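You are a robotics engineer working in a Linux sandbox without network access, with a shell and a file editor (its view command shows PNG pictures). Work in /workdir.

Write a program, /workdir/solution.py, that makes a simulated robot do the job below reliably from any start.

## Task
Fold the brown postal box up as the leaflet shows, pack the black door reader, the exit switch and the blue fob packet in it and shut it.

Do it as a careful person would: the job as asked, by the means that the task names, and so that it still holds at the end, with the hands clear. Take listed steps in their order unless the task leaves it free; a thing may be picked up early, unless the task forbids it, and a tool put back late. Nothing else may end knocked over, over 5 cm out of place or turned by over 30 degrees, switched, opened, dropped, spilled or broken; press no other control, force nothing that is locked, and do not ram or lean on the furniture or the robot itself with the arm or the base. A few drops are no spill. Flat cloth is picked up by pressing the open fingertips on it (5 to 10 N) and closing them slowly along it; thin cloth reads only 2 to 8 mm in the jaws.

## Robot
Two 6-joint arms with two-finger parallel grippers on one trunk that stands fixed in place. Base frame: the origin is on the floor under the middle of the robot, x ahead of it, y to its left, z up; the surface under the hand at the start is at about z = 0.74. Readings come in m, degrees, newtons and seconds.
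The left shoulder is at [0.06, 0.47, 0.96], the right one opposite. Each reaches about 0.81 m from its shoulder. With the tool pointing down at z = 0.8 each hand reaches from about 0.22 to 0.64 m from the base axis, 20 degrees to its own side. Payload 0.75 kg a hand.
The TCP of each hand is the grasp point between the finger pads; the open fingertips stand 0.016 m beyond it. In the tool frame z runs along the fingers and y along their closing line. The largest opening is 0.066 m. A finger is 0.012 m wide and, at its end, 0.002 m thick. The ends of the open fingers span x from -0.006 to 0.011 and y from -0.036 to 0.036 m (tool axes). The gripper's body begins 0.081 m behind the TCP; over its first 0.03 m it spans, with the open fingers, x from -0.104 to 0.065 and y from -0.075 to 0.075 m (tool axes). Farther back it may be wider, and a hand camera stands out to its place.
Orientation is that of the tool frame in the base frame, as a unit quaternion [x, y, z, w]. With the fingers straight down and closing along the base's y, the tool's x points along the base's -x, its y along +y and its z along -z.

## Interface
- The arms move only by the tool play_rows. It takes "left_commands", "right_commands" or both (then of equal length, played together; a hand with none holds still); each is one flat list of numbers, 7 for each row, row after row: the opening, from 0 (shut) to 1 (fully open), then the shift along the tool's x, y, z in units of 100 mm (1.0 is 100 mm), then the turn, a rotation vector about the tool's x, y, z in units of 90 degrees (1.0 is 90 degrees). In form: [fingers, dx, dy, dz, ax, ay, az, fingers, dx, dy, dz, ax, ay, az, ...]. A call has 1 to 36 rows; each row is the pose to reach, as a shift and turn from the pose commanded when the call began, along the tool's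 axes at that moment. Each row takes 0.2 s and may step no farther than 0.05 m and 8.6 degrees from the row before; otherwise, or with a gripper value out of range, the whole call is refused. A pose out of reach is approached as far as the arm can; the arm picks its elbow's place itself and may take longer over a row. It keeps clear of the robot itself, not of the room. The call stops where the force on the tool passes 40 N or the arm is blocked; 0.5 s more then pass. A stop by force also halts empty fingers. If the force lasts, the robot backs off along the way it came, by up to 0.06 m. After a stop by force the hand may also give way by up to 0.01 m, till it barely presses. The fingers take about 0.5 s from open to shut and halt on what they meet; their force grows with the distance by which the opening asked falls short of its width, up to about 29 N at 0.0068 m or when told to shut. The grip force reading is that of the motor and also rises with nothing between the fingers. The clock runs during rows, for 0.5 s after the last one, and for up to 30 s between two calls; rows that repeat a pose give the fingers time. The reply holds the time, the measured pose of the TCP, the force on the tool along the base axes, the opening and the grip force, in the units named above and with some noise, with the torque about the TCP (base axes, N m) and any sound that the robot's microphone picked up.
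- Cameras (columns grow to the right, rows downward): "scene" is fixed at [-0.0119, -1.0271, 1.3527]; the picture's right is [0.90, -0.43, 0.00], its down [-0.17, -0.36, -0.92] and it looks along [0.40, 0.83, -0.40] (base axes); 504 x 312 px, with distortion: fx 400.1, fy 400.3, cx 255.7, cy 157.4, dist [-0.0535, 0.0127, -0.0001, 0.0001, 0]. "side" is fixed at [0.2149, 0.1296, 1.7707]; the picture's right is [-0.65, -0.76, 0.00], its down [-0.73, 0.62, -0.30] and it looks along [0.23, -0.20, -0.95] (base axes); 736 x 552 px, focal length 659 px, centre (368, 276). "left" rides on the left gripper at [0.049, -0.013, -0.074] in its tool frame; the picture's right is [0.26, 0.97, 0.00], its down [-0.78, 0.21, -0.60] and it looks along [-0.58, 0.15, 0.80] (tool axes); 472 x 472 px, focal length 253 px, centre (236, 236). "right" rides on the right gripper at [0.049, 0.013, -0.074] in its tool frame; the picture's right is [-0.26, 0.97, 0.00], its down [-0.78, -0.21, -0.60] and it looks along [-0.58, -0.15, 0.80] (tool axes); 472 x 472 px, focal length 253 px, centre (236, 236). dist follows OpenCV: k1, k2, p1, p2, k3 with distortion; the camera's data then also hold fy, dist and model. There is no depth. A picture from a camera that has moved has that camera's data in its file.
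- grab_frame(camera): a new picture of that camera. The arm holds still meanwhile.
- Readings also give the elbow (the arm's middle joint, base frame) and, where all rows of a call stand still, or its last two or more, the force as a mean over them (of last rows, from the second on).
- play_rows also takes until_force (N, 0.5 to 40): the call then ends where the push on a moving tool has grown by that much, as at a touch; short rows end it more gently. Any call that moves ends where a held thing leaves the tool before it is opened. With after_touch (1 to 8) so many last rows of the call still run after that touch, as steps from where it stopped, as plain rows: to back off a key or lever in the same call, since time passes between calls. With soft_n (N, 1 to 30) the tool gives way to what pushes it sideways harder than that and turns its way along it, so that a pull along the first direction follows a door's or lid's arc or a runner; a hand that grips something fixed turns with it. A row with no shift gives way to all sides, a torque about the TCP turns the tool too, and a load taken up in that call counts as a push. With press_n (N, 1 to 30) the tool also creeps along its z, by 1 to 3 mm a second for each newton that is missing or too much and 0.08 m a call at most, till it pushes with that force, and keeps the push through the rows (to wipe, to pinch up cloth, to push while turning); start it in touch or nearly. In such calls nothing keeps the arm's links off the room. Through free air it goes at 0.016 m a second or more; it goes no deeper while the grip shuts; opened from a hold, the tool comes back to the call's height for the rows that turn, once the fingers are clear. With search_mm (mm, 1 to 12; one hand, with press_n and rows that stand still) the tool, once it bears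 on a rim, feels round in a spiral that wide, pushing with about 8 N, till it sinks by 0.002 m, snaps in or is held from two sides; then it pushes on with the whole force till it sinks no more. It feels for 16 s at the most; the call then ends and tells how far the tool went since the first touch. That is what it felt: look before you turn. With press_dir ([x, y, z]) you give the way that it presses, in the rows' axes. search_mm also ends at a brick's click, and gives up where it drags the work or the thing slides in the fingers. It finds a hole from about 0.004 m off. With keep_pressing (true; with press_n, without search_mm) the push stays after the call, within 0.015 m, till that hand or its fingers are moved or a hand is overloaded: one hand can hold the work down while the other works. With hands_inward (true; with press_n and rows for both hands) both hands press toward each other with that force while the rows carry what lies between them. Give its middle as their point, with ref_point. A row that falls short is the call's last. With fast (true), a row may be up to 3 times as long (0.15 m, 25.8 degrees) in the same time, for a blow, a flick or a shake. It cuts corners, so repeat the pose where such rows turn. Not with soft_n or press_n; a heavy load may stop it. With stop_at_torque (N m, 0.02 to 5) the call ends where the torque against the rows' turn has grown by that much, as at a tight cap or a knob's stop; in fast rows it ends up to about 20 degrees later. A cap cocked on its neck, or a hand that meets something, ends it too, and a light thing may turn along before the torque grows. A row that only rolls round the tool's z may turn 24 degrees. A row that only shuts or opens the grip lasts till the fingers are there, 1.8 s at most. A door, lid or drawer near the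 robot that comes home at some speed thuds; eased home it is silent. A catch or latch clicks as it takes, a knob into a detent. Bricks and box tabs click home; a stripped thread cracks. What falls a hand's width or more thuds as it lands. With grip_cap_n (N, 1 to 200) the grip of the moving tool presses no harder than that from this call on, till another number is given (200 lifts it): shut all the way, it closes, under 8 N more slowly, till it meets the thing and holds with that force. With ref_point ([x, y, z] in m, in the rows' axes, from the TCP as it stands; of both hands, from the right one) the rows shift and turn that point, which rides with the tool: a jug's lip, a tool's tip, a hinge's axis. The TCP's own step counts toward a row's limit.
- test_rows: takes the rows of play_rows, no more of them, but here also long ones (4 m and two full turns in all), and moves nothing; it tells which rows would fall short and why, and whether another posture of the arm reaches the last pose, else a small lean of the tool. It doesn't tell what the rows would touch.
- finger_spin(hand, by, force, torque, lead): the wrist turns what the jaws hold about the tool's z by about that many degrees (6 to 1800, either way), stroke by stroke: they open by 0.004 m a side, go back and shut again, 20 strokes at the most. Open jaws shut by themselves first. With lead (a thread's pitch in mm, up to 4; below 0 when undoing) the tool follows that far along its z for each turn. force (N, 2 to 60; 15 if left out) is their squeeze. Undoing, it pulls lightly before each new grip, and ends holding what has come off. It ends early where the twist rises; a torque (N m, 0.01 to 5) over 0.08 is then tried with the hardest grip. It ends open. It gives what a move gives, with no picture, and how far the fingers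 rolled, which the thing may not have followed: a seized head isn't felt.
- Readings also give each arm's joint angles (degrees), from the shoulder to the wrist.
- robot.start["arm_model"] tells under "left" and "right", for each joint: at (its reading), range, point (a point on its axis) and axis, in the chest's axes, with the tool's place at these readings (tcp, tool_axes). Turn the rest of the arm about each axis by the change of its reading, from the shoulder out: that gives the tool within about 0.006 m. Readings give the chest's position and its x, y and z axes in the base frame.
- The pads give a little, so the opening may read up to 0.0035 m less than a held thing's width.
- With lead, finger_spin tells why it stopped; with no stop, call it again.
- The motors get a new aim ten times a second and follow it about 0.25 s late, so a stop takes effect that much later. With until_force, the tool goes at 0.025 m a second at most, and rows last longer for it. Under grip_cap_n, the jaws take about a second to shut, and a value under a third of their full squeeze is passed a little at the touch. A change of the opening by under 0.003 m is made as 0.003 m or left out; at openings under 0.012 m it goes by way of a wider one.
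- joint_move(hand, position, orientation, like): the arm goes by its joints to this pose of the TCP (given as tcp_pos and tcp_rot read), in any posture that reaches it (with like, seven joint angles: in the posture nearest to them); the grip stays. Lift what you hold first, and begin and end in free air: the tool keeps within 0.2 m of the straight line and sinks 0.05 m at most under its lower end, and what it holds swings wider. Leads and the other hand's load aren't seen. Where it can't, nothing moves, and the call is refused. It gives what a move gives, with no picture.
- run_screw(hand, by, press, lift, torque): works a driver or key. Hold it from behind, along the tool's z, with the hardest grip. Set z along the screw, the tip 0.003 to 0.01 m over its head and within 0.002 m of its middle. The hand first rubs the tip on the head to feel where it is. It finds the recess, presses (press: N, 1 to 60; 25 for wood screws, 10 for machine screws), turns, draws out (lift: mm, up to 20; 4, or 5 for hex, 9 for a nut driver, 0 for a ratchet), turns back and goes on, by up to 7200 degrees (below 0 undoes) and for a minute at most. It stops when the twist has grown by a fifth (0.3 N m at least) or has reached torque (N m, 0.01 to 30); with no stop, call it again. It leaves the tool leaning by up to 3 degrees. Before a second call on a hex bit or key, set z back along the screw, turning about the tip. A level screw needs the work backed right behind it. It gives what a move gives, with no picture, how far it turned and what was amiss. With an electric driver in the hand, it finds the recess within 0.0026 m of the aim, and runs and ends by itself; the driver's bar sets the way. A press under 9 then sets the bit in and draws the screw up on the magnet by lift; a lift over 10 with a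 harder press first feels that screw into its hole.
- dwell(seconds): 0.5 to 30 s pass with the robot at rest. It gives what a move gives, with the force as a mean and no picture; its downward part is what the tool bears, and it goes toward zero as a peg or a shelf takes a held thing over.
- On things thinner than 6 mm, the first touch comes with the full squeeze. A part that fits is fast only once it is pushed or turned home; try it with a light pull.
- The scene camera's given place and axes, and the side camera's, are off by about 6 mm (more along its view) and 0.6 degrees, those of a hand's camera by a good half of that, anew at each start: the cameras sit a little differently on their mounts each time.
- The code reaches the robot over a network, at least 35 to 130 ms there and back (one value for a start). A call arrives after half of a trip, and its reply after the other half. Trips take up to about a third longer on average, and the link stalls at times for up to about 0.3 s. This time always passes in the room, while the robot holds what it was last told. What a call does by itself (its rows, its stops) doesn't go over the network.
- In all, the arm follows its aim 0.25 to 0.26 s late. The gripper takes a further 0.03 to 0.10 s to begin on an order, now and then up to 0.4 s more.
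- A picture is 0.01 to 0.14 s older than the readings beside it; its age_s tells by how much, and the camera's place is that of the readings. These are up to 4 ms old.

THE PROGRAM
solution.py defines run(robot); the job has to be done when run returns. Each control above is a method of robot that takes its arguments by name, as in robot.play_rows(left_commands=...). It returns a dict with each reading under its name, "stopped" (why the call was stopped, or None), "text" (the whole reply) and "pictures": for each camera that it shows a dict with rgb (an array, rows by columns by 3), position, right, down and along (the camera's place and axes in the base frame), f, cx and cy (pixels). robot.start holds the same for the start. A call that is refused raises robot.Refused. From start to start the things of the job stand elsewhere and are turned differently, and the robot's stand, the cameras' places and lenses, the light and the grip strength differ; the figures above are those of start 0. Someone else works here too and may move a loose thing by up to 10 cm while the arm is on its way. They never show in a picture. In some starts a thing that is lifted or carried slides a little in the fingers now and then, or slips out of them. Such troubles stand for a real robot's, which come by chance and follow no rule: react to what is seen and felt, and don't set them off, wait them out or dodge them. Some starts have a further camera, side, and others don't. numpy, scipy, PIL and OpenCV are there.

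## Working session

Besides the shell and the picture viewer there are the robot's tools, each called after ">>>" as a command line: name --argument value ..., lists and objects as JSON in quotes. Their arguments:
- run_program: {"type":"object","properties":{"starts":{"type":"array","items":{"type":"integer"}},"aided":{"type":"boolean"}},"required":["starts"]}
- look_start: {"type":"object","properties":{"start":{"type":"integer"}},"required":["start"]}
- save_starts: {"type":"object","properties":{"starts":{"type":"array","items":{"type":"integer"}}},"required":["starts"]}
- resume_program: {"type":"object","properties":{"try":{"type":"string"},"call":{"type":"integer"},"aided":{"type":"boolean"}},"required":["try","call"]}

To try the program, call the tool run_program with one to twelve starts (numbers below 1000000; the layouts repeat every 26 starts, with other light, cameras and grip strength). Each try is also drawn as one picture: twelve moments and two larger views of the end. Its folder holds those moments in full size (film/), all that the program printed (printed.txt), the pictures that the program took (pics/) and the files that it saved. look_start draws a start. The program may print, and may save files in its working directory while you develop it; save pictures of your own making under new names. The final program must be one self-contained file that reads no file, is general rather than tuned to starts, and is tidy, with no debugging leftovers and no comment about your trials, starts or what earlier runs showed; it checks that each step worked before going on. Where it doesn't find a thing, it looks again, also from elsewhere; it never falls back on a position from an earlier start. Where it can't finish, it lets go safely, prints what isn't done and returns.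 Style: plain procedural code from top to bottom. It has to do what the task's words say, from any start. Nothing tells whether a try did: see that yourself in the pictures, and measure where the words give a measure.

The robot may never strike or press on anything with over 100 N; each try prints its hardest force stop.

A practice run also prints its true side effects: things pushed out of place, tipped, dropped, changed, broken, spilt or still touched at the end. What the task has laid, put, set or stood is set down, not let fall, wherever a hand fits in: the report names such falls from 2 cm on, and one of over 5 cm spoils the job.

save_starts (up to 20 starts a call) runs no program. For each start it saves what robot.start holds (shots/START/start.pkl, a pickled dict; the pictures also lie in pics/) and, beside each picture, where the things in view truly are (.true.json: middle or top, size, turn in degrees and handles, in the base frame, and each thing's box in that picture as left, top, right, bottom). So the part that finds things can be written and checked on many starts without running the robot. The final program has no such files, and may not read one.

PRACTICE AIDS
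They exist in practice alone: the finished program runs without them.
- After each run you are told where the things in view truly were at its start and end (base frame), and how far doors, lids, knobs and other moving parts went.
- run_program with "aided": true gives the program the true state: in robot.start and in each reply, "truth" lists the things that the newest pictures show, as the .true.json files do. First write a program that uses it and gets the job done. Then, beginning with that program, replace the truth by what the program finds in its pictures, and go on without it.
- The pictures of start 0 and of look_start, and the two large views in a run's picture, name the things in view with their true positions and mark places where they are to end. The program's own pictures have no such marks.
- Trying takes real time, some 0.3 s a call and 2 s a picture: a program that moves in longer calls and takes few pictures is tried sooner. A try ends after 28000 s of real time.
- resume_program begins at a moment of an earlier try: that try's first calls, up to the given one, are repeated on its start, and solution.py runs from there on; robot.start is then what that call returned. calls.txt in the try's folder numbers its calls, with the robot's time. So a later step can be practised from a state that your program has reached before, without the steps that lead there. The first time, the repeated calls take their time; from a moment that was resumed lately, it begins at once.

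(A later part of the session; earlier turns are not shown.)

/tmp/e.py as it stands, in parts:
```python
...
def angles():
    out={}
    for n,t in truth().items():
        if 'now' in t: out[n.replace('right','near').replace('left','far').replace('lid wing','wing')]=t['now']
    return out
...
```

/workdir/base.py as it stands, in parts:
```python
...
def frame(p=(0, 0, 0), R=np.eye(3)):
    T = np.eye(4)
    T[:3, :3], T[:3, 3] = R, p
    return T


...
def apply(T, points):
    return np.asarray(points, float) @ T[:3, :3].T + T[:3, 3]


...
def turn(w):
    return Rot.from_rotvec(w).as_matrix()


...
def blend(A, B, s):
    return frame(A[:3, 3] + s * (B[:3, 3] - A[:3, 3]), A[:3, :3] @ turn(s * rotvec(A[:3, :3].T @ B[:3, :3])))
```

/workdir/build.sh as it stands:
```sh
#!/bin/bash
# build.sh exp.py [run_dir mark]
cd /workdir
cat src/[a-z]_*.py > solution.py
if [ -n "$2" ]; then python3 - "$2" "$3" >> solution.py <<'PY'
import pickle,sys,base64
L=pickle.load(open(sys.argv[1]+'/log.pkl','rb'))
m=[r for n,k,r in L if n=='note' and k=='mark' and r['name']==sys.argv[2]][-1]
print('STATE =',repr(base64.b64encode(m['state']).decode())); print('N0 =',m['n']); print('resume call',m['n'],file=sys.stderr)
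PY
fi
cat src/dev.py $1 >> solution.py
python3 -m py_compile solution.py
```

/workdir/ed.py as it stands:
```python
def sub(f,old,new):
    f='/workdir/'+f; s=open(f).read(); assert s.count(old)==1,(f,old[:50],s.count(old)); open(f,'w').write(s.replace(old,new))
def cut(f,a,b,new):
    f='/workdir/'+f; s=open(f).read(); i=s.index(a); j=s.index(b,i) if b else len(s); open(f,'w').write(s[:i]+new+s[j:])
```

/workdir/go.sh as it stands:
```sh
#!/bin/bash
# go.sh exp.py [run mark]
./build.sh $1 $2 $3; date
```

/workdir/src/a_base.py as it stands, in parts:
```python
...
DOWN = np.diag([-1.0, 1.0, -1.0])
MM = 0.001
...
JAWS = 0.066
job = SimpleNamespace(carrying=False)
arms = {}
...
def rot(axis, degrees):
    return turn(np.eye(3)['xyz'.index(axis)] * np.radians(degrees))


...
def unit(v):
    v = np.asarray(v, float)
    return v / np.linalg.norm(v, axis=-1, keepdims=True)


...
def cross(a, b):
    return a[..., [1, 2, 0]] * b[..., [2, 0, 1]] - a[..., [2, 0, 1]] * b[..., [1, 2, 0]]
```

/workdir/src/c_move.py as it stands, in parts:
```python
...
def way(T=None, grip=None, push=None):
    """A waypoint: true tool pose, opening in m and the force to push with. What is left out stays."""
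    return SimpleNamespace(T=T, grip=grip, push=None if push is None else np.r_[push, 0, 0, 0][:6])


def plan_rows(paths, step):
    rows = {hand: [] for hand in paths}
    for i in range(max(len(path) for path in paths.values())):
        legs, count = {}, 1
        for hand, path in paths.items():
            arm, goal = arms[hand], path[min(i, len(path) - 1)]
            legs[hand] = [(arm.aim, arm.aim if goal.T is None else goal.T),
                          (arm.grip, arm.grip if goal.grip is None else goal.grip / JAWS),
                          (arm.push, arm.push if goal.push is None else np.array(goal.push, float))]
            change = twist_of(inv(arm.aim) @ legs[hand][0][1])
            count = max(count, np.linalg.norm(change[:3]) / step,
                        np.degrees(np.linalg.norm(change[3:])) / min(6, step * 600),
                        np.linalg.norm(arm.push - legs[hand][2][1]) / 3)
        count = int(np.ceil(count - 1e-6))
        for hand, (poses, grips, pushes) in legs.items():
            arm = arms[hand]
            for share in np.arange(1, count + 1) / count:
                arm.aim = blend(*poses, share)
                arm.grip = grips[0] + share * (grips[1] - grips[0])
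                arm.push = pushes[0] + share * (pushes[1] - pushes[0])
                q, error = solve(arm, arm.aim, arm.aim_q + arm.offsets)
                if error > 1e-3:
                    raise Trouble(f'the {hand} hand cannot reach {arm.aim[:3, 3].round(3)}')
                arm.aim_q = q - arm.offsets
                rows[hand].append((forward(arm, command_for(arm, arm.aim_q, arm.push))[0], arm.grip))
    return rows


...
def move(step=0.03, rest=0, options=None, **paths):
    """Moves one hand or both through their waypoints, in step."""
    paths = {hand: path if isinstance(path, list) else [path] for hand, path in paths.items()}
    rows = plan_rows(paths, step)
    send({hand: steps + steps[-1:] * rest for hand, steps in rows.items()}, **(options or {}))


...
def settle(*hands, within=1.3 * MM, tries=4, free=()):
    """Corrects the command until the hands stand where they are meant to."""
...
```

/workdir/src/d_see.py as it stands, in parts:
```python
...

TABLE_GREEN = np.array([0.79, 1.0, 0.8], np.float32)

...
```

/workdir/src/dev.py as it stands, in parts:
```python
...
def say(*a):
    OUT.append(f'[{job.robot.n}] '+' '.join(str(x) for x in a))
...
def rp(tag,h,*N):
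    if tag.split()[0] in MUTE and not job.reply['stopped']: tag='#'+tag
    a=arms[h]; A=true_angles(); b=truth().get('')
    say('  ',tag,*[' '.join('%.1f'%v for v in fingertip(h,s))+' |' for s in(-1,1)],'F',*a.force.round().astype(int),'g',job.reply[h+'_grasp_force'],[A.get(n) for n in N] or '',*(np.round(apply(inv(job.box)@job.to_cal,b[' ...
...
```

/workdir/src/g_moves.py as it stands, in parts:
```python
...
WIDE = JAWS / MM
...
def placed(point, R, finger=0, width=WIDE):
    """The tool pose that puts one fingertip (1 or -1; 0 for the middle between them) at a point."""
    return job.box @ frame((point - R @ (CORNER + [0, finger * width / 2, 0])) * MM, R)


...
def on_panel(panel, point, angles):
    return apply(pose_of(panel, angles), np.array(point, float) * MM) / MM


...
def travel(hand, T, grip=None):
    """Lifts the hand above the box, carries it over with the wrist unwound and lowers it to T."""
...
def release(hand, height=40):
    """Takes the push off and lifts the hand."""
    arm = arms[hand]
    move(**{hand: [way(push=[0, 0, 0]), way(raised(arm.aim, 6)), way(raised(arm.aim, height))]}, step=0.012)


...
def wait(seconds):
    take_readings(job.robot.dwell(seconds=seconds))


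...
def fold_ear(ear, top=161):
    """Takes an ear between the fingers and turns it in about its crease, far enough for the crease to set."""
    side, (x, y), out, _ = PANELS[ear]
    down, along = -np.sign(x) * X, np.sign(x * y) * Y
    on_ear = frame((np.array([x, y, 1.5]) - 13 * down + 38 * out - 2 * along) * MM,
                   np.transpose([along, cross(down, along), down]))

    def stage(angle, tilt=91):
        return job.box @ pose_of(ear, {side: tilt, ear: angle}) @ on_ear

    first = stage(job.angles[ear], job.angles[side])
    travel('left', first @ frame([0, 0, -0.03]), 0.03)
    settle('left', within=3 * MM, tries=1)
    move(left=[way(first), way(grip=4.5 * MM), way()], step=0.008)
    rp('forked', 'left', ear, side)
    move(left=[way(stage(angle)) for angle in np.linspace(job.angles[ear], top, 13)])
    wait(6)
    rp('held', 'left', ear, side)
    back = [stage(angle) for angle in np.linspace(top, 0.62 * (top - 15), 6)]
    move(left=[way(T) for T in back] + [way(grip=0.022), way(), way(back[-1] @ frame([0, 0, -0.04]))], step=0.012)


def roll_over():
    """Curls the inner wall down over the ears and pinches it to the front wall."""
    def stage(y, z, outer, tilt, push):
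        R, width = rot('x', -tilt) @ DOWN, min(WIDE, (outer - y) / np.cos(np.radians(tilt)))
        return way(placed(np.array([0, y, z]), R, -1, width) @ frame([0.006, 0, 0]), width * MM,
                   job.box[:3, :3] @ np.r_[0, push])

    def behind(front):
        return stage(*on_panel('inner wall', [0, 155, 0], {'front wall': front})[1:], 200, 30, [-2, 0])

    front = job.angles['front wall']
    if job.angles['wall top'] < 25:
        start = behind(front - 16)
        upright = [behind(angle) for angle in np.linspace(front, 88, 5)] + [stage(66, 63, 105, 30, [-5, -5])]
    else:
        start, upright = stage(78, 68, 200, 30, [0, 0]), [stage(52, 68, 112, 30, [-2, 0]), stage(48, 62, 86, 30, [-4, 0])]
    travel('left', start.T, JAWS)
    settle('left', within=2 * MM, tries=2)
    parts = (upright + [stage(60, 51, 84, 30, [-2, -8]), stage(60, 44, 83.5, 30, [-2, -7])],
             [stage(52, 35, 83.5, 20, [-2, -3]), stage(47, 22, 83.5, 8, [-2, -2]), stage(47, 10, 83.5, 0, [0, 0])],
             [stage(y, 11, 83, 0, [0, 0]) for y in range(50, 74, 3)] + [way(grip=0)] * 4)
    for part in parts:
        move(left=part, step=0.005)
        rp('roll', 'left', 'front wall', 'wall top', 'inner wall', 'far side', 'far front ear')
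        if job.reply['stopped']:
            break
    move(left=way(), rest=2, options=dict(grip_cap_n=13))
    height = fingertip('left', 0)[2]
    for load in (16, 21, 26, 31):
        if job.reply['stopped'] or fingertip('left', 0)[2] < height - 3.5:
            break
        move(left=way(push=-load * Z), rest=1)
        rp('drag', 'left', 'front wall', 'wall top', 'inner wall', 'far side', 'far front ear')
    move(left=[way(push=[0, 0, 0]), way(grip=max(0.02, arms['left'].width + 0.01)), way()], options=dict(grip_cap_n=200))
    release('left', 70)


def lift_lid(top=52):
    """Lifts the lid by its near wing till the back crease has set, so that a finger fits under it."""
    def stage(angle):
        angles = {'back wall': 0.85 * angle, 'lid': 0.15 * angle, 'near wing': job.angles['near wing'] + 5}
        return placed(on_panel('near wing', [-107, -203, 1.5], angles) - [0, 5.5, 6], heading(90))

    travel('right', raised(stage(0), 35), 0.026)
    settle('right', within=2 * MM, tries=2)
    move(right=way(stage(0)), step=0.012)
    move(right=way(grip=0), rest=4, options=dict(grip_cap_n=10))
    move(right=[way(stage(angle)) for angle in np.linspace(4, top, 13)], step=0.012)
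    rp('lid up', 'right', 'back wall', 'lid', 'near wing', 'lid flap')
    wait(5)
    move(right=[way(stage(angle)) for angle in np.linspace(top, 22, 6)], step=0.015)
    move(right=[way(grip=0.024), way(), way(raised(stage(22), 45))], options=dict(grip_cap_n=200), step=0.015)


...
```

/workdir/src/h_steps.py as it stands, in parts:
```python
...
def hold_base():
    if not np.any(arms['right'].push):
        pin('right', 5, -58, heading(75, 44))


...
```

```bash
cd /workdir; python3 - <<'E'
from ed import *
cut('src/g_moves.py','def roll_over():','def lift_lid','''def roll_over():
    """Curls the inner wall down over the ears, pinches it to the front wall and drags its tabs into their slots.
    Tells whether they clicked."""
    arm = arms['left']

    def stage(y, z, outer, tilt, push=(0, 0), shut=False):
        R, width = rot('x', -tilt) @ DOWN, min(WIDE, (outer - y) / np.cos(np.radians(tilt)))
        return way(placed(np.array([0, y, z]), R, -1, width) @ frame([0.006, 0, 0]), 0 if shut else width * MM,
                   job.box[:3, :3] @ np.r_[0, push])

    def behind(front):
        return stage(*on_panel('inner wall', [0, 155, 0], {'front wall': front})[1:], 200, 30, [-2, 0])

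    def go(path, **options):
        move(left=path, step=0.005, options=options)
        rp('roll', 'left', 'front wall', 'wall top', 'inner wall', 'far side', 'near side', 'far front ear')

    front = job.angles['front wall']
    if job.angles['wall top'] < 25:
        start = behind(front - 16)
        upright = [behind(angle) for angle in np.linspace(front, 88, 5)] + [stage(66, 63, 105, 30, [-5, -5])]
    else:
        start, upright = stage(78, 68, 200, 30), [stage(52, 68, 112, 30, [-2, 0]), stage(48, 62, 86, 30, [-4, 0])]
    travel('left', start.T, JAWS)
    settle('left', within=2 * MM, tries=2)
    go(upright + [stage(60, 51, 84, 30, [-2, -8]), stage(60, 44, 83.5, 30, [-2, -7])])
    go([stage(52, 35, 83.5, 20, [-2, -3]), stage(47, 23, 83.5, 8, [-2, -2])])
    for _ in range(3):
        go([stage(52, 15, 85, -2), stage(56, 9.5, 86, -4), stage(62, 9, 86, -4), stage(68, 9, 86, -4)] + [way(grip=0)] * 3)
        go([stage(74, 9, 83 - 0.7 * min(0, tilt), tilt, shut=True) for tilt in (-3, -2, -1, 0, 1, 2, 1, 0)])
        if arm.width < 0.011:
            break
    go([way()] * 3, grip_cap_n=13)
    clicked = False
    for load in (16, 20, 24, 28, 32):
        if clicked or job.reply['stopped'] or arm.width > 0.012:
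            break
        go([way(push=-load * Z), way()])
        clicked = 'click' in job.reply['text']
    if clicked:
        go([way(push=[0, 0, 0]), way(grip=0.02), way()], grip_cap_n=200)
    else:
        go([stage(60, 11, 84, 0), stage(47, 23, 84, 8), stage(42, 45, 100, 20), stage(50, 70, 115, 20)], grip_cap_n=200)
    release('left', 70)
    return clicked


''')
sub('src/d_see.py',"TABLE_GREEN =","TABLE_GREEN =") 
sub('src/c_move.py',"""def plan_rows(paths, step):""",'''def leaned_in(arm, T):
    """The pose, leaned about the TCP as far as it takes for the wrist to be within the arm's reach."""
    wrist = apply(T, [0, 0, -0.2]) - arm.points[1]
    axis, excess = cross(T[:3, 2], unit(wrist)), np.clip(np.linalg.norm(wrist) - 0.59, 0, 0.04)
    return frame(T[:3, 3], turn(axis * excess / (0.2 * axis @ axis + 1e-3)) @ T[:3, :3])


def plan_rows(paths, step):''')
sub('src/c_move.py',"arm.aim = blend(*poses, share)","arm.aim = leaned_in(arm, blend(*poses, share))")
sub('src/g_moves.py',"first = stage(job.angles[ear], job.angles[side])","first = frame(stage(job.angles[ear], job.angles[side])[:3, 3], stage(job.angles[ear], 93)[:3, :3])")
E
cat > x3.py <<'E'
def main(robot):
    hold_base(); say(roll_over())
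    wait(1); rp('end','left','front wall','wall top','inner wall')
E
./go.sh x3.py runs/060_start55 s3
```

```text
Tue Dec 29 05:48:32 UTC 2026resume call 257
```

>>> resume_program --try "060_start55" --call 257 --aided true

```text
start 55: the program ran to its end; ended at 598 s after 12 calls; force stops 0; side effects: kitbox is still touched; picture: runs/061_start55/film.png
truly, at the start (base frame, m): brown postal box middle [0.45, 0.05, 0.741], turned -180.0 degrees; black door reader middle [0.522, -0.401, 0.757], turned -90.0 degrees; brown postal box inside top [0.45, 0.048, 0.743], turned -180.0 degrees; exit switch middle [0.437, -0.401, 0.757], turned -90.0 degrees; blue fob packet middle [0.354, -0.4, 0.756], turned -90.0 degrees; order board middle [0.432, -0.401, 0.744], turned -90.0 degrees; brown postal box right side middle [0.334, 0.05, 0.741], turned to 0.0 degrees (shut 90.0, open 0.0); brown postal box lid flap middle [0.45, -0.253, 0.741], turned to 0.0 degrees (shut 90.0, open 0.0); brown postal box right back ear middle [0.335, -0.056, 0.741], turned to 0.0 degrees (shut 90.0, open 0.0); brown postal box right front ear middle [0.334, 0.157, 0.741], turned to -0.0 degrees (shut 90.0, open 0.0); brown postal box back wall middle [0.45, -0.056, 0.741], turned to -0.0 degrees (shut 90.0, open 0.0); brown postal box lid middle [0.45, -0.157, 0.741], turned to 0.0 degrees (shut 90.0, open 0.0); brown postal box right lid wing middle [0.345, -0.16, 0.741], turned to 0.0 degrees (shut 90.0, open 0.0); brown postal box front wall middle [0.45, 0.155, 0.741], turned to -0.0 degrees (shut 90.0, open 0.0); brown postal box wall top middle [0.45, 0.183, 0.741], turned to -0.0 degrees (shut 90.0, open 0.0); brown postal box left lid wing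 middle [0.555, -0.16, 0.741], turned to 0.0 degrees (shut 90.0, open 0.0)
truly, at the end (base frame, m): brown postal box middle [0.401, 0.204, 0.741], turned 177.0 degrees; black door reader middle [0.522, -0.401, 0.757], turned -90.0 degrees; brown postal box inside top [0.401, 0.202, 0.743], turned 177.0 degrees; exit switch middle [0.437, -0.401, 0.757], turned -90.0 degrees; blue fob packet middle [0.354, -0.4, 0.756], turned -90.0 degrees; brown postal box back wall middle [0.397, 0.098, 0.742], turned to 0.0 degrees (shut 90.0, open 0.0); brown postal box wall top middle [0.405, 0.282, 0.79], turned to 80.0 degrees (shut 90.0, open 0.0); brown postal box left back ear middle [0.462, 0.122, 0.765], turned to 87.2 degrees (shut 90.0, open 0.0); brown postal box inner wall middle [0.405, 0.279, 0.767], turned to 99.0 degrees (shut 90.0, open 0.0); brown postal box front wall middle [0.405, 0.286, 0.766], turned to 89.5 degrees (shut 90.0, open 0.0); brown postal box right back ear middle [0.333, 0.129, 0.765], turned to 90.1 degrees (shut 90.0, open 0.0); brown postal box left front ear middle [0.467, 0.279, 0.766], turned to 89.6 degrees (shut 90.0, open 0.0); brown postal box right front ear middle [0.343, 0.285, 0.766], turned to 89.6 degrees (shut 90.0, open 0.0); brown postal box left side middle [0.493, 0.2, 0.766], turned to 90.0 degrees (shut 90.0, open 0.0); brown postal box right side middle [0.31, 0.208, 0.766], turned to 90.0 degrees (shut 90.0, open 0.0); brown postal box lid middle [0.392, -0.002, 0.742], turned to -0.0 degrees (shut 90.0, open 0.0)
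truly, parts that move: brown postal box right side turns from 90 (shut) to 0 (open) degrees: 0 at the start, 0 to 159.3 on the way, 90 at the end; brown postal box lid flap turns from 90 (shut) to 0 (open) degrees: 0 at the start, 0 to 0.1 on the way, 0.1 at the end; brown postal box right back ear turns from 90 (shut) to 0 (open) degrees: 0 at the start, -73.8 to 153.2 on the way, 90.1 at the end; brown postal box right front ear turns from 90 (shut) to 0 (open) degrees: -0 at the start, -73.8 to 150.2 on the way, 89.6 at the end; brown postal box back wall turns from 90 (shut) to 0 (open) degrees: -0 at the start, -0.5 to 3.2 on the way, 0 at the end; brown postal box lid turns from 90 (shut) to 0 (open) degrees: 0 at the start, 0 to 1.2 on the way, -0 at the end; brown postal box right lid wing turns from 90 (shut) to 0 (open) degrees: 0 at the start, 0 to 0.1 on the way, 0.1 at the end; brown postal box front wall turns from 90 (shut) to 0 (open) degrees: -0 at the start, -0.2 to 90.7 on the way, 89.5 at the end
```

```bash
cd /workdir; cat runs/$(ls runs | tail -1)/out.txt
```

```text
[259]    roll -5.2 58.2 45.0 | -5.1 82.6 30.7 | F -2 3 11 g 5.8 [90.7, 58.5, 56.8, 85.5, 87.2, 94.7] -1 0 1  
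[260]    roll -4.7 46.0 24.1 | -4.5 83.5 18.9 | F -2 3 6 g 2.2 [90.6, 79.1, 54.0, 88.3, 88.3, 93.2] -1 0 1  
[261]    roll -3.7 62.3 14.8 | -3.5 84.2 16.2 | F 0 -1 7 g 22.0 [88.7, 95.3, 64.2, 90.0, 90.0, 89.5] -1 0 1  
[262]    roll -3.7 69.1 15.3 | -3.6 83.5 15.3 | F -7 3 14 g 21.3 [89.0, 75.2, 95.1, 90.0, 90.0, 89.6] -1 0 1  
[263]    roll -3.2 75.1 13.3 | -3.2 83.7 13.9 | F -1 1 4 g 23.4 [90.4, 69.4, 110.6, 90.0, 90.0, 89.9] -1 0 1  
[264]    roll -3.3 74.6 13.2 | -3.3 83.0 13.1 | F -4 2 9 g 23.5 [89.9, 71.1, 109.1, 90.0, 90.0, 89.6] -1 0 1  
[265]    roll -3.3 74.6 13.1 | -3.3 83.2 13.1 | F -4 2 9 g 14.7 [89.9, 71.6, 108.6, 90.0, 90.0, 89.6] -1 0 1  
[266] heard click, click
[266]    roll -3.1 74.7 7.5 | -3.0 83.6 7.5 | F 2 -1 17 g 12.8 [90.0, 80.6, 99.8, 90.0, 90.0, 89.6] -1 0 1  
[267]    roll -4.1 68.7 7.3 | -4.0 89.0 7.5 | F 0 0 1 g 0.0 [89.5, 80.0, 99.0, 90.0, 90.0, 89.6] -1 0 1  
[268] True
[269]    end -5.6 69.0 79.1 | -5.5 89.3 79.2 | F 0 -1 -2 g 0.0 [89.5, 80.0, 99.0] -1 0 1  
```

```bash
cd /workdir && ls && wc -l src/* && cat go.sh && cat sm.sh
```

```text
__pycache__
aid.py
all.py
an1.py
an2.py
an3.py
an4.py
an5.py
an6.py
an7.py
an8.py
base.py
build.sh
cal.py
clear.py
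clear2.py
cr.py
cv.py
dev.py
drag.py
dry.py
e1.py
e10.py
e11.py
e12.py
e13.py
e14.py
e15.py
e16.py
e17.py
e18.py
e19.py
e2.py
e20.py
e21.py
e22.py
e23.py
e24.py
e25.py
e26.py
e27.py
e28.py
e29.py
e3.py
e30.py
e31.py
e32.py
e33.py
e4.py
e5.py
e6.py
e7.py
e8.py
e9.py
ed.py
eg.py
ev.py
fit0.py
go.sh
kin0.py
layouts.pkl
lib.py
mv0.py
old
pics
roll2.py
runs
shots
sm.sh
solution.py
span.py
src
srch.py
start0
tf.py
tr.py
vis.py
vw.py
x1.py
x2.py
x3.py
   82 src/a_base.py
   49 src/b_arm.py
  159 src/c_move.py
  145 src/d_see.py
  110 src/dev.py
   49 src/e_box.py
  158 src/f_find.py
  387 src/g_moves.py
  348 src/h_steps.py
 1487 total
#!/bin/bash
# go.sh exp.py [run mark]
./build.sh $1 $2 $3; date
#!/bin/bash
# sm.sh RUN : short summary of each try
for d in runs/$1_*; do echo "== $d $(grep MARK $d/out.txt | tail -1)"; grep -E 'AGAIN|STOP|PRINT|DISAGREES|Error|Trouble|JUMP|ASTRAY' $d/out.txt | cut -c1-${2:-150} | head -${3:-14}; done
```

```bash
cd /workdir && cat src/h_steps.py
```

```text
# ---------------------------------------------------------------- the steps; each tells whether it has worked

VIEWS = {  # fingertips' place over the blank, heading and lean
    'left': [(0, 115, 185, -90, 5), (-50, 130, 90, 0, 5), (90, 90, 65, -90, 10), (-80, 90, 65, -130, 5), (-50, -60, 75, -30, 20)],
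    'right': [(0, -275, 185, 90, 5), (-40, -280, 95, 0, 8), (80, -270, 75, 90, 15), (-85, -275, 70, 110, 5), (-40, -110, 75, 65, 40)]}
FOLDING, LID_FOLDING, PACKING = (0.394, 0.205), (0.388, 0.17), (0.375, 0.055)
SIDES = {'far side': 139.5, 'near side': -139.5}
EARS = ('far front ear', 'near front ear', 'near back ear', 'far back ear')


def find_blank():
    """Finds the blank roughly, from high above the table."""
    for y in (0.18, 0.33, 0.08):
        shot = look_from('left', frame([0.36, y, 1.05], heading(-10, -4)))
        card, cells = from_above(shot, card_likeness(shot), np.array([0.42, 0.08, TABLE]), 0.36)
        if (card > 0).sum() > 2500:
            job.box = standing(*np.median(cells[card > 0], 0)[:2] + [0, 0.06], 0)
            job.box, _, agrees = fit_box([shot], {}, (30, 15, 8, 4))
            if agrees:
                return
    raise Trouble('the blank is not to be seen')


def calibrate(count):
    """Fits the arms to the blank as seen from so many poses of each hand. Tells whether enough of the sights agree."""
    sights, mounts = [], []
    for hand in HANDS:
        for i, (*point, yaw, lean) in enumerate(VIEWS[hand][:count]):
            shot = look_from(hand, placed(np.array(point), heading(yaw, lean)))
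            mount, information, seen = sight_fingers(shot)
            if seen > 70:
                mounts.append((hand, mount, root_of(information, [0.4 * MM, 0.005])))
            if i == 0:
                job.box = fit_box([shot], {}, (15, 8, 4))[0]
            camera, information, fitted = sight_blank(shot, (20, 10, 5, 3, 3))
            sights.append((shot, camera, root_of(information, [0.6 * MM, 0.002])))
            error = fit_arms(sights, mounts)
            rp_cal(hand, seen, fitted, error)
            if fitted < 40 or error > 1.5:
                sights.pop()
                fit_arms(sights, mounts)
        park(hand)
    return all(sum(shot.hand == hand for shot, _, _ in sights) > 0.7 * count for hand in HANDS)


def lay_out():
    """Finds the blank, slides it to where both hands reach it and calibrates the arms on it."""
    park('right')
    find_blank()
    if not calibrate(2):
        return False
    bring_to(*FOLDING, 7)
    return calibrate(5)


def bend(hand, panel, edge, R, place, top=34):
    """Prises a flap up until it stands clear of the table; the box is slid back to its place between tries."""
    for attempt in range(4):
        if job.angles[panel] < 8:
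            bring_to(*place, 6 if attempt else 22)
            job.angles[panel] = top / 2 - 2 if prise(hand, panel, edge, R, top) else 0
            survey(hand, steps=(8, 4))
    if job.angles[panel] < 8:
        raise Trouble(f'the {panel} does not come up')


def raise_sides():
    for side, x in reversed(SIDES.items()):
        bend('left', side, (x, 0), heading(-90, 5), FOLDING)
    pin('right', 3, -73, heading(85, 46))
    for side, x in SIDES.items():
        if job.angles[side] < 87:
            sweep('left', side, (x, 35), heading(-90, 18), 157, tilt=20 if x > 0 else 0)
            front, back = (side.replace('side', end) for end in ('front ear', 'back ear'))
            job.angles[back] = -35
            survey('left', {side: 92, front: -35})
            job.angles[back] = job.angles[front]
    release('right')
    return min(job.angles[side] for side in SIDES) >= 87


def turn_ears_in():
    pin('right', -20, -265, heading(60, 30), 14)
    for ear in EARS:
        if job.angles[ear] < 60:
            fold_ear(ear)
            survey('left', {ear: 88, PANELS[ear][0]: 87})
    release('right')
    return min(job.angles[ear] for ear in EARS) >= 60


def hold_base():
    if not np.any(arms['right'].push):
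        pin('right', 5, -58, heading(75, 44))


def raise_front_wall():
    bend('left', 'inner wall', (0, 183), heading(0), FOLDING, 45)
    hold_base()
    sweep('left', 'front wall', (0, 183), heading(0), 88, 'inner wall')
    survey('left', {'front wall': 46})
    return job.angles['front wall'] >= 35


def roll_front_wall():
    if job.angles['front wall'] < 80:
        hold_base()
        roll_over()
        release('right')
        park('right')
    job.angles.update({panel: 90 for panel in ('wall top', 'inner wall', *SIDES, *EARS)})
    survey('left', {'front wall': 90})
    if job.angles['front wall'] < 80:
        job.angles.update({'wall top': 50, 'inner wall': 63})
        survey('left', {'front wall': 52}, (8, 4))
        return False
    job.angles['front wall'] = 90
    pin('left', 0, 79, heading(-90, -10), 12, 53)
    move(left=way(push=-18 * Z), rest=2)
    rp('seat', 'left', 'front wall', 'wall top', 'inner wall')
    release('left')
    return True


def raise_lid_flaps():
    bring_to(*LID_FOLDING, 8)
    bend('right', 'far wing', (127.5, -243), heading(90, 9), LID_FOLDING)
    bend('right', 'near wing', (-127.5, -225), heading(90, 5), LID_FOLDING)
    bend('right', 'lid flap', (0, -322), heading(0, 5), LID_FOLDING)
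    mark('bent')
    pin('left', 15, -158, heading(-70, 30) @ rot('z', -60), 22)
    flaps = (('far wing', (127.5, -238), heading(90, 34), 152, 20, 88),
             ('near wing', (-127.5, -248), heading(107, 22), 156, 15, 88),
             ('lid flap', (30, -322), rot('x', 15) @ DOWN, 122, 10, 55))
    for panel, edge, R, top, tilt, least in flaps:
        if job.angles[panel] < least:
            sweep('right', panel, edge, R, top, tilt=tilt)
            survey('right', {panel: 0.68 * (top - 15)})
    release('left')
    return all(job.angles[panel] >= least for panel, *_, least in flaps)


def raise_back_wall():
    pin('left', 0, 20, heading(-90, 28), 15)
    if job.angles['back wall'] < 10:
        lift_lid()
        survey('right', {'back wall': 15})
    if job.angles['back wall'] >= 10:
        swing_back_up()
        job.angles['back wall'] = 42
    park('right')
    release('left')
    survey('left', {'back wall': job.angles['back wall']})
    return job.angles['back wall'] > 30


SLOTS = {'door reader': (0, -45, 0, 15), 'exit switch': (31, 20, 90, 23), 'fob packet': (-31, 20, 90, 23)}
BOARD = TABLE + 8 * MM


def seek(name):
    """Looks over the table beside the box, and then over the box, for one of the goods."""
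    for x, y, lean in ((0.41, -0.4, 3), (0.41, -0.28, 3), (0.41, -0.52, 3), (0.41, -0.16, 3), (0.33, -0.06, 15), (0.5, -0.2, 20)):
        shot = look_from('right', frame([x, y, 1.0], heading(90, lean)))
        found = find_good(shot, name, np.array([0.43, y + 0.004 * lean, BOARD]), 0.25)
        if found is not None:
            return found
    raise Trouble(f'the {name} is not to be seen')


def grasp_on(good, lean):
    """The tool's pose for taking a good that lies at this pose, leaning away from the right arm."""
    R = heading(0 if good[:2, 0] @ [1, 1] > 0 else 180, lean)
    return good @ frame(np.array([0, 0, 3.5 * MM]) - R @ (CORNER - [6, 0, 0]) * MM + Z * 6 * MM * np.sin(np.radians(lean)), R)


def apart(A, B):
    """How far two poses of a good differ, in mm at its middle or its ends."""
    x, y, yaw = place_of(inv(A) @ B)
    return max(np.hypot(x, y) / MM, 45 * abs(np.sin(yaw)))


def make_room(grasp):
    """Slides the box off if its lid would be in the way of the hand."""
    body = apply(grasp, [(x, y, -0.081) for x in (-0.104, 0.065) for y in (-0.07, 0.07)])
    body += np.outer(np.maximum(0, TABLE + 0.14 - body[:, 2]), grasp[:3, 2] / grasp[2, 2])
    x, y, _ = place_of(job.box)
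    clear = body[:, 1].max() + 0.25
    if grasp[1, 3] < y - 0.09 and y < clear and body[:, 0].min() < x + 0.11 and body[:, 0].max() > x - 0.11:
        park('right')
        bring_to(PACKING[0], clear + 0.01, 8)


def home_in(name, lean):
    """Brings the open hand to just above one of the goods, by looks from ever nearer. Gives its pose, or None."""
    found, change = seek(name), 100
    for _ in range(8):
        grasp, close = grasp_on(found, lean), change < 20
        if close:
            move(right=way(backed(grasp, 35)), step=0.02)
            settle('right', within=2 * MM, tries=2)
            shot = look('right')
        else:
            make_room(grasp)
            shot = look_from('right', backed(grasp, 110))
        before, found = found, find_good(shot, name, found[:3, 3], 0.13)
        change = 100 if found is None else apart(before, found)
        if close and change < 5:
            return found
        if close and change >= 20:
            move(right=way(backed(grasp, 110)))
        if found is None:
            break
    return None


def holding(name):
    return abs(arms['right'].width / MM - GOODS[name][1]) < 5 and job.reply['right_grasp_force'] > 4


def pick(name, lean):
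    """Takes one of the goods up. Gives its pose in the tool's frame, or None."""
    arm, found = arms['right'], home_in(name, lean)
    if found is None:
        return None
    grasp = grasp_on(found, lean)
    move(right=[way(backed(grasp, 24), 0.057), way(), way(raised(grasp, 3))], step=0.006)
    rp('lowered', 'right')
    if arm.pose[2, 3] - arm.aim[2, 3] < 5 * MM:
        for depth in np.arange(4.5, 15, 2.5):
            move(right=way(raised(grasp, -depth)), step=0.004)
            if arm.force[2] > 7:
                break
        rp('touched', 'right')
        sunk = min(0, max(arm.pose[2, 3] - grasp[2, 3] + 3.5 * MM, TABLE - BOARD))
        move(right=way(raised(grasp, sunk / MM)), step=0.004)
        move(right=way(grip=0), rest=5, options=dict(grip_cap_n=12))
        rp('gripped', 'right')
        held = inv(arm.pose) @ raised(found, sunk / MM)
        if holding(name):
            job.carrying = True
            move(right=[way(raised(arm.aim, 8)), way(backed(raised(grasp, 8), 110))], step=0.015)
            return held
    open_hand(0.057)
    return None


def open_hand(width):
    """Lets go with the right hand and draws it back."""
    job.carrying = False
    move(right=[way(grip=width), way(push=[0, 0, 0]), way()], options=dict(grip_cap_n=200))
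    move(right=[way(backed(arms['right'].aim, 25)), way(raised(backed(arms['right'].aim, 25), 40))], step=0.012)


def pack(name):
    x, y, yaw, lean = SLOTS[name]
    if job.box[1, 3] > 0.15:
        bring_to(*PACKING, 8)
    park('left')
    arm, held = arms['right'], pick(name, lean)
    if held is None:
        return False
    if abs(job.box[1, 3] - PACKING[1]) > 0.012:
        travel('right', frame([0.36, -0.36, 0.96], arm.aim[:3, :3]))
        bring_to(*PACKING, 8)
    goal = job.box @ frame(np.array([x, y, 3]) * MM, rot('z', yaw))
    T = grasp_on(goal, lean)
    if holding(name):
        travel('right', raised(T, 65))
    if holding(name):
        settle('right', within=2 * MM, tries=2)
        seen = find_good(look('right'), name, (arm.pose @ held)[:3, 3], 0.04)
        rp('carried', 'right')
        if seen is not None:
            slid = inv(goal) @ T @ inv(arm.pose) @ seen
            T = frame(goal[:3, 0] * -slid[0, 3]) @ T
        move(right=[way(raised(T, 10)), way()], step=0.012)
    if not holding(name):
        open_hand(JAWS)
        return False
    job.carrying = False
    move(right=[way(raised(T, -2)), way(push=-3 * Z), way()], step=0.003)
    rp('set down', 'right')
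    open_hand(0.054)
    found = find_good(look_from('right', backed(T, 110)), name, goal[:3, 3], 0.06)
    rp_packed(name, found)
    return found is not None and apart(found, goal) < 10


def shut_box():
    park('right')
    survey('left')
    swing_lid_shut()
    job.angles.update({'back wall': 88, 'lid': 92, 'lid flap': 88})
    park('right')
    survey('left', {'lid': 92}, (8, 4))
    shut = job.angles['lid'] > 85
    if not shut:
        job.angles.update({'back wall': 50, 'lid': 48})
        survey('left', {'lid flap': 70, 'lid': 48}, (8, 4))
    park('left')
    return shut


STEPS = [('lay the blank out', lay_out), ('raise the sides', raise_sides), ('turn the ears in', turn_ears_in),
         ('raise the front wall', raise_front_wall), ('roll the front wall over', roll_front_wall),
         ("raise the lid's wings and flap", raise_lid_flaps), ('raise the back wall', raise_back_wall),
         *((f'pack the {name}', lambda name=name: pack(name)) for name in SLOTS), ('shut the box', shut_box)]


def begin(robot):
    job.robot, job.box = robot, np.eye(4)
    job.angles = {panel: 0 for panel in PANELS if panel != 'base'}
    set_up_arms(robot.start)


def set_down():
    """Puts what the right hand carries down on the table, clear of the box."""
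    arm = arms['right']
    travel('right', frame([0.42, -0.27, TABLE + 0.06], arm.pose[:3, :3]))
    while arm.force[2] < 7 and arm.aim[2, 3] > TABLE + 0.008:
        move(right=way(raised(arm.aim, -2.5)))
    open_hand(JAWS)


def let_go():
    """Frees both hands and parks them."""
    for arm in arms.values():
        sent = arm.sent
        aim_at_reading(arm)
        arm.sent, arm.grip = sent, min(arm.grip, arm.width / JAWS)
    if job.carrying:
        set_down()
    for hand, arm in arms.items():
        move(**{hand: [way(grip=min(JAWS, arm.width + 0.012)), way()]}, options=dict(grip_cap_n=200))
        release(hand)
        park(hand)


def attempt(step):
    try:
        return step()
    except (Trouble, job.robot.Refused) as trouble:
        print(trouble)
        let_go()
        return False
```

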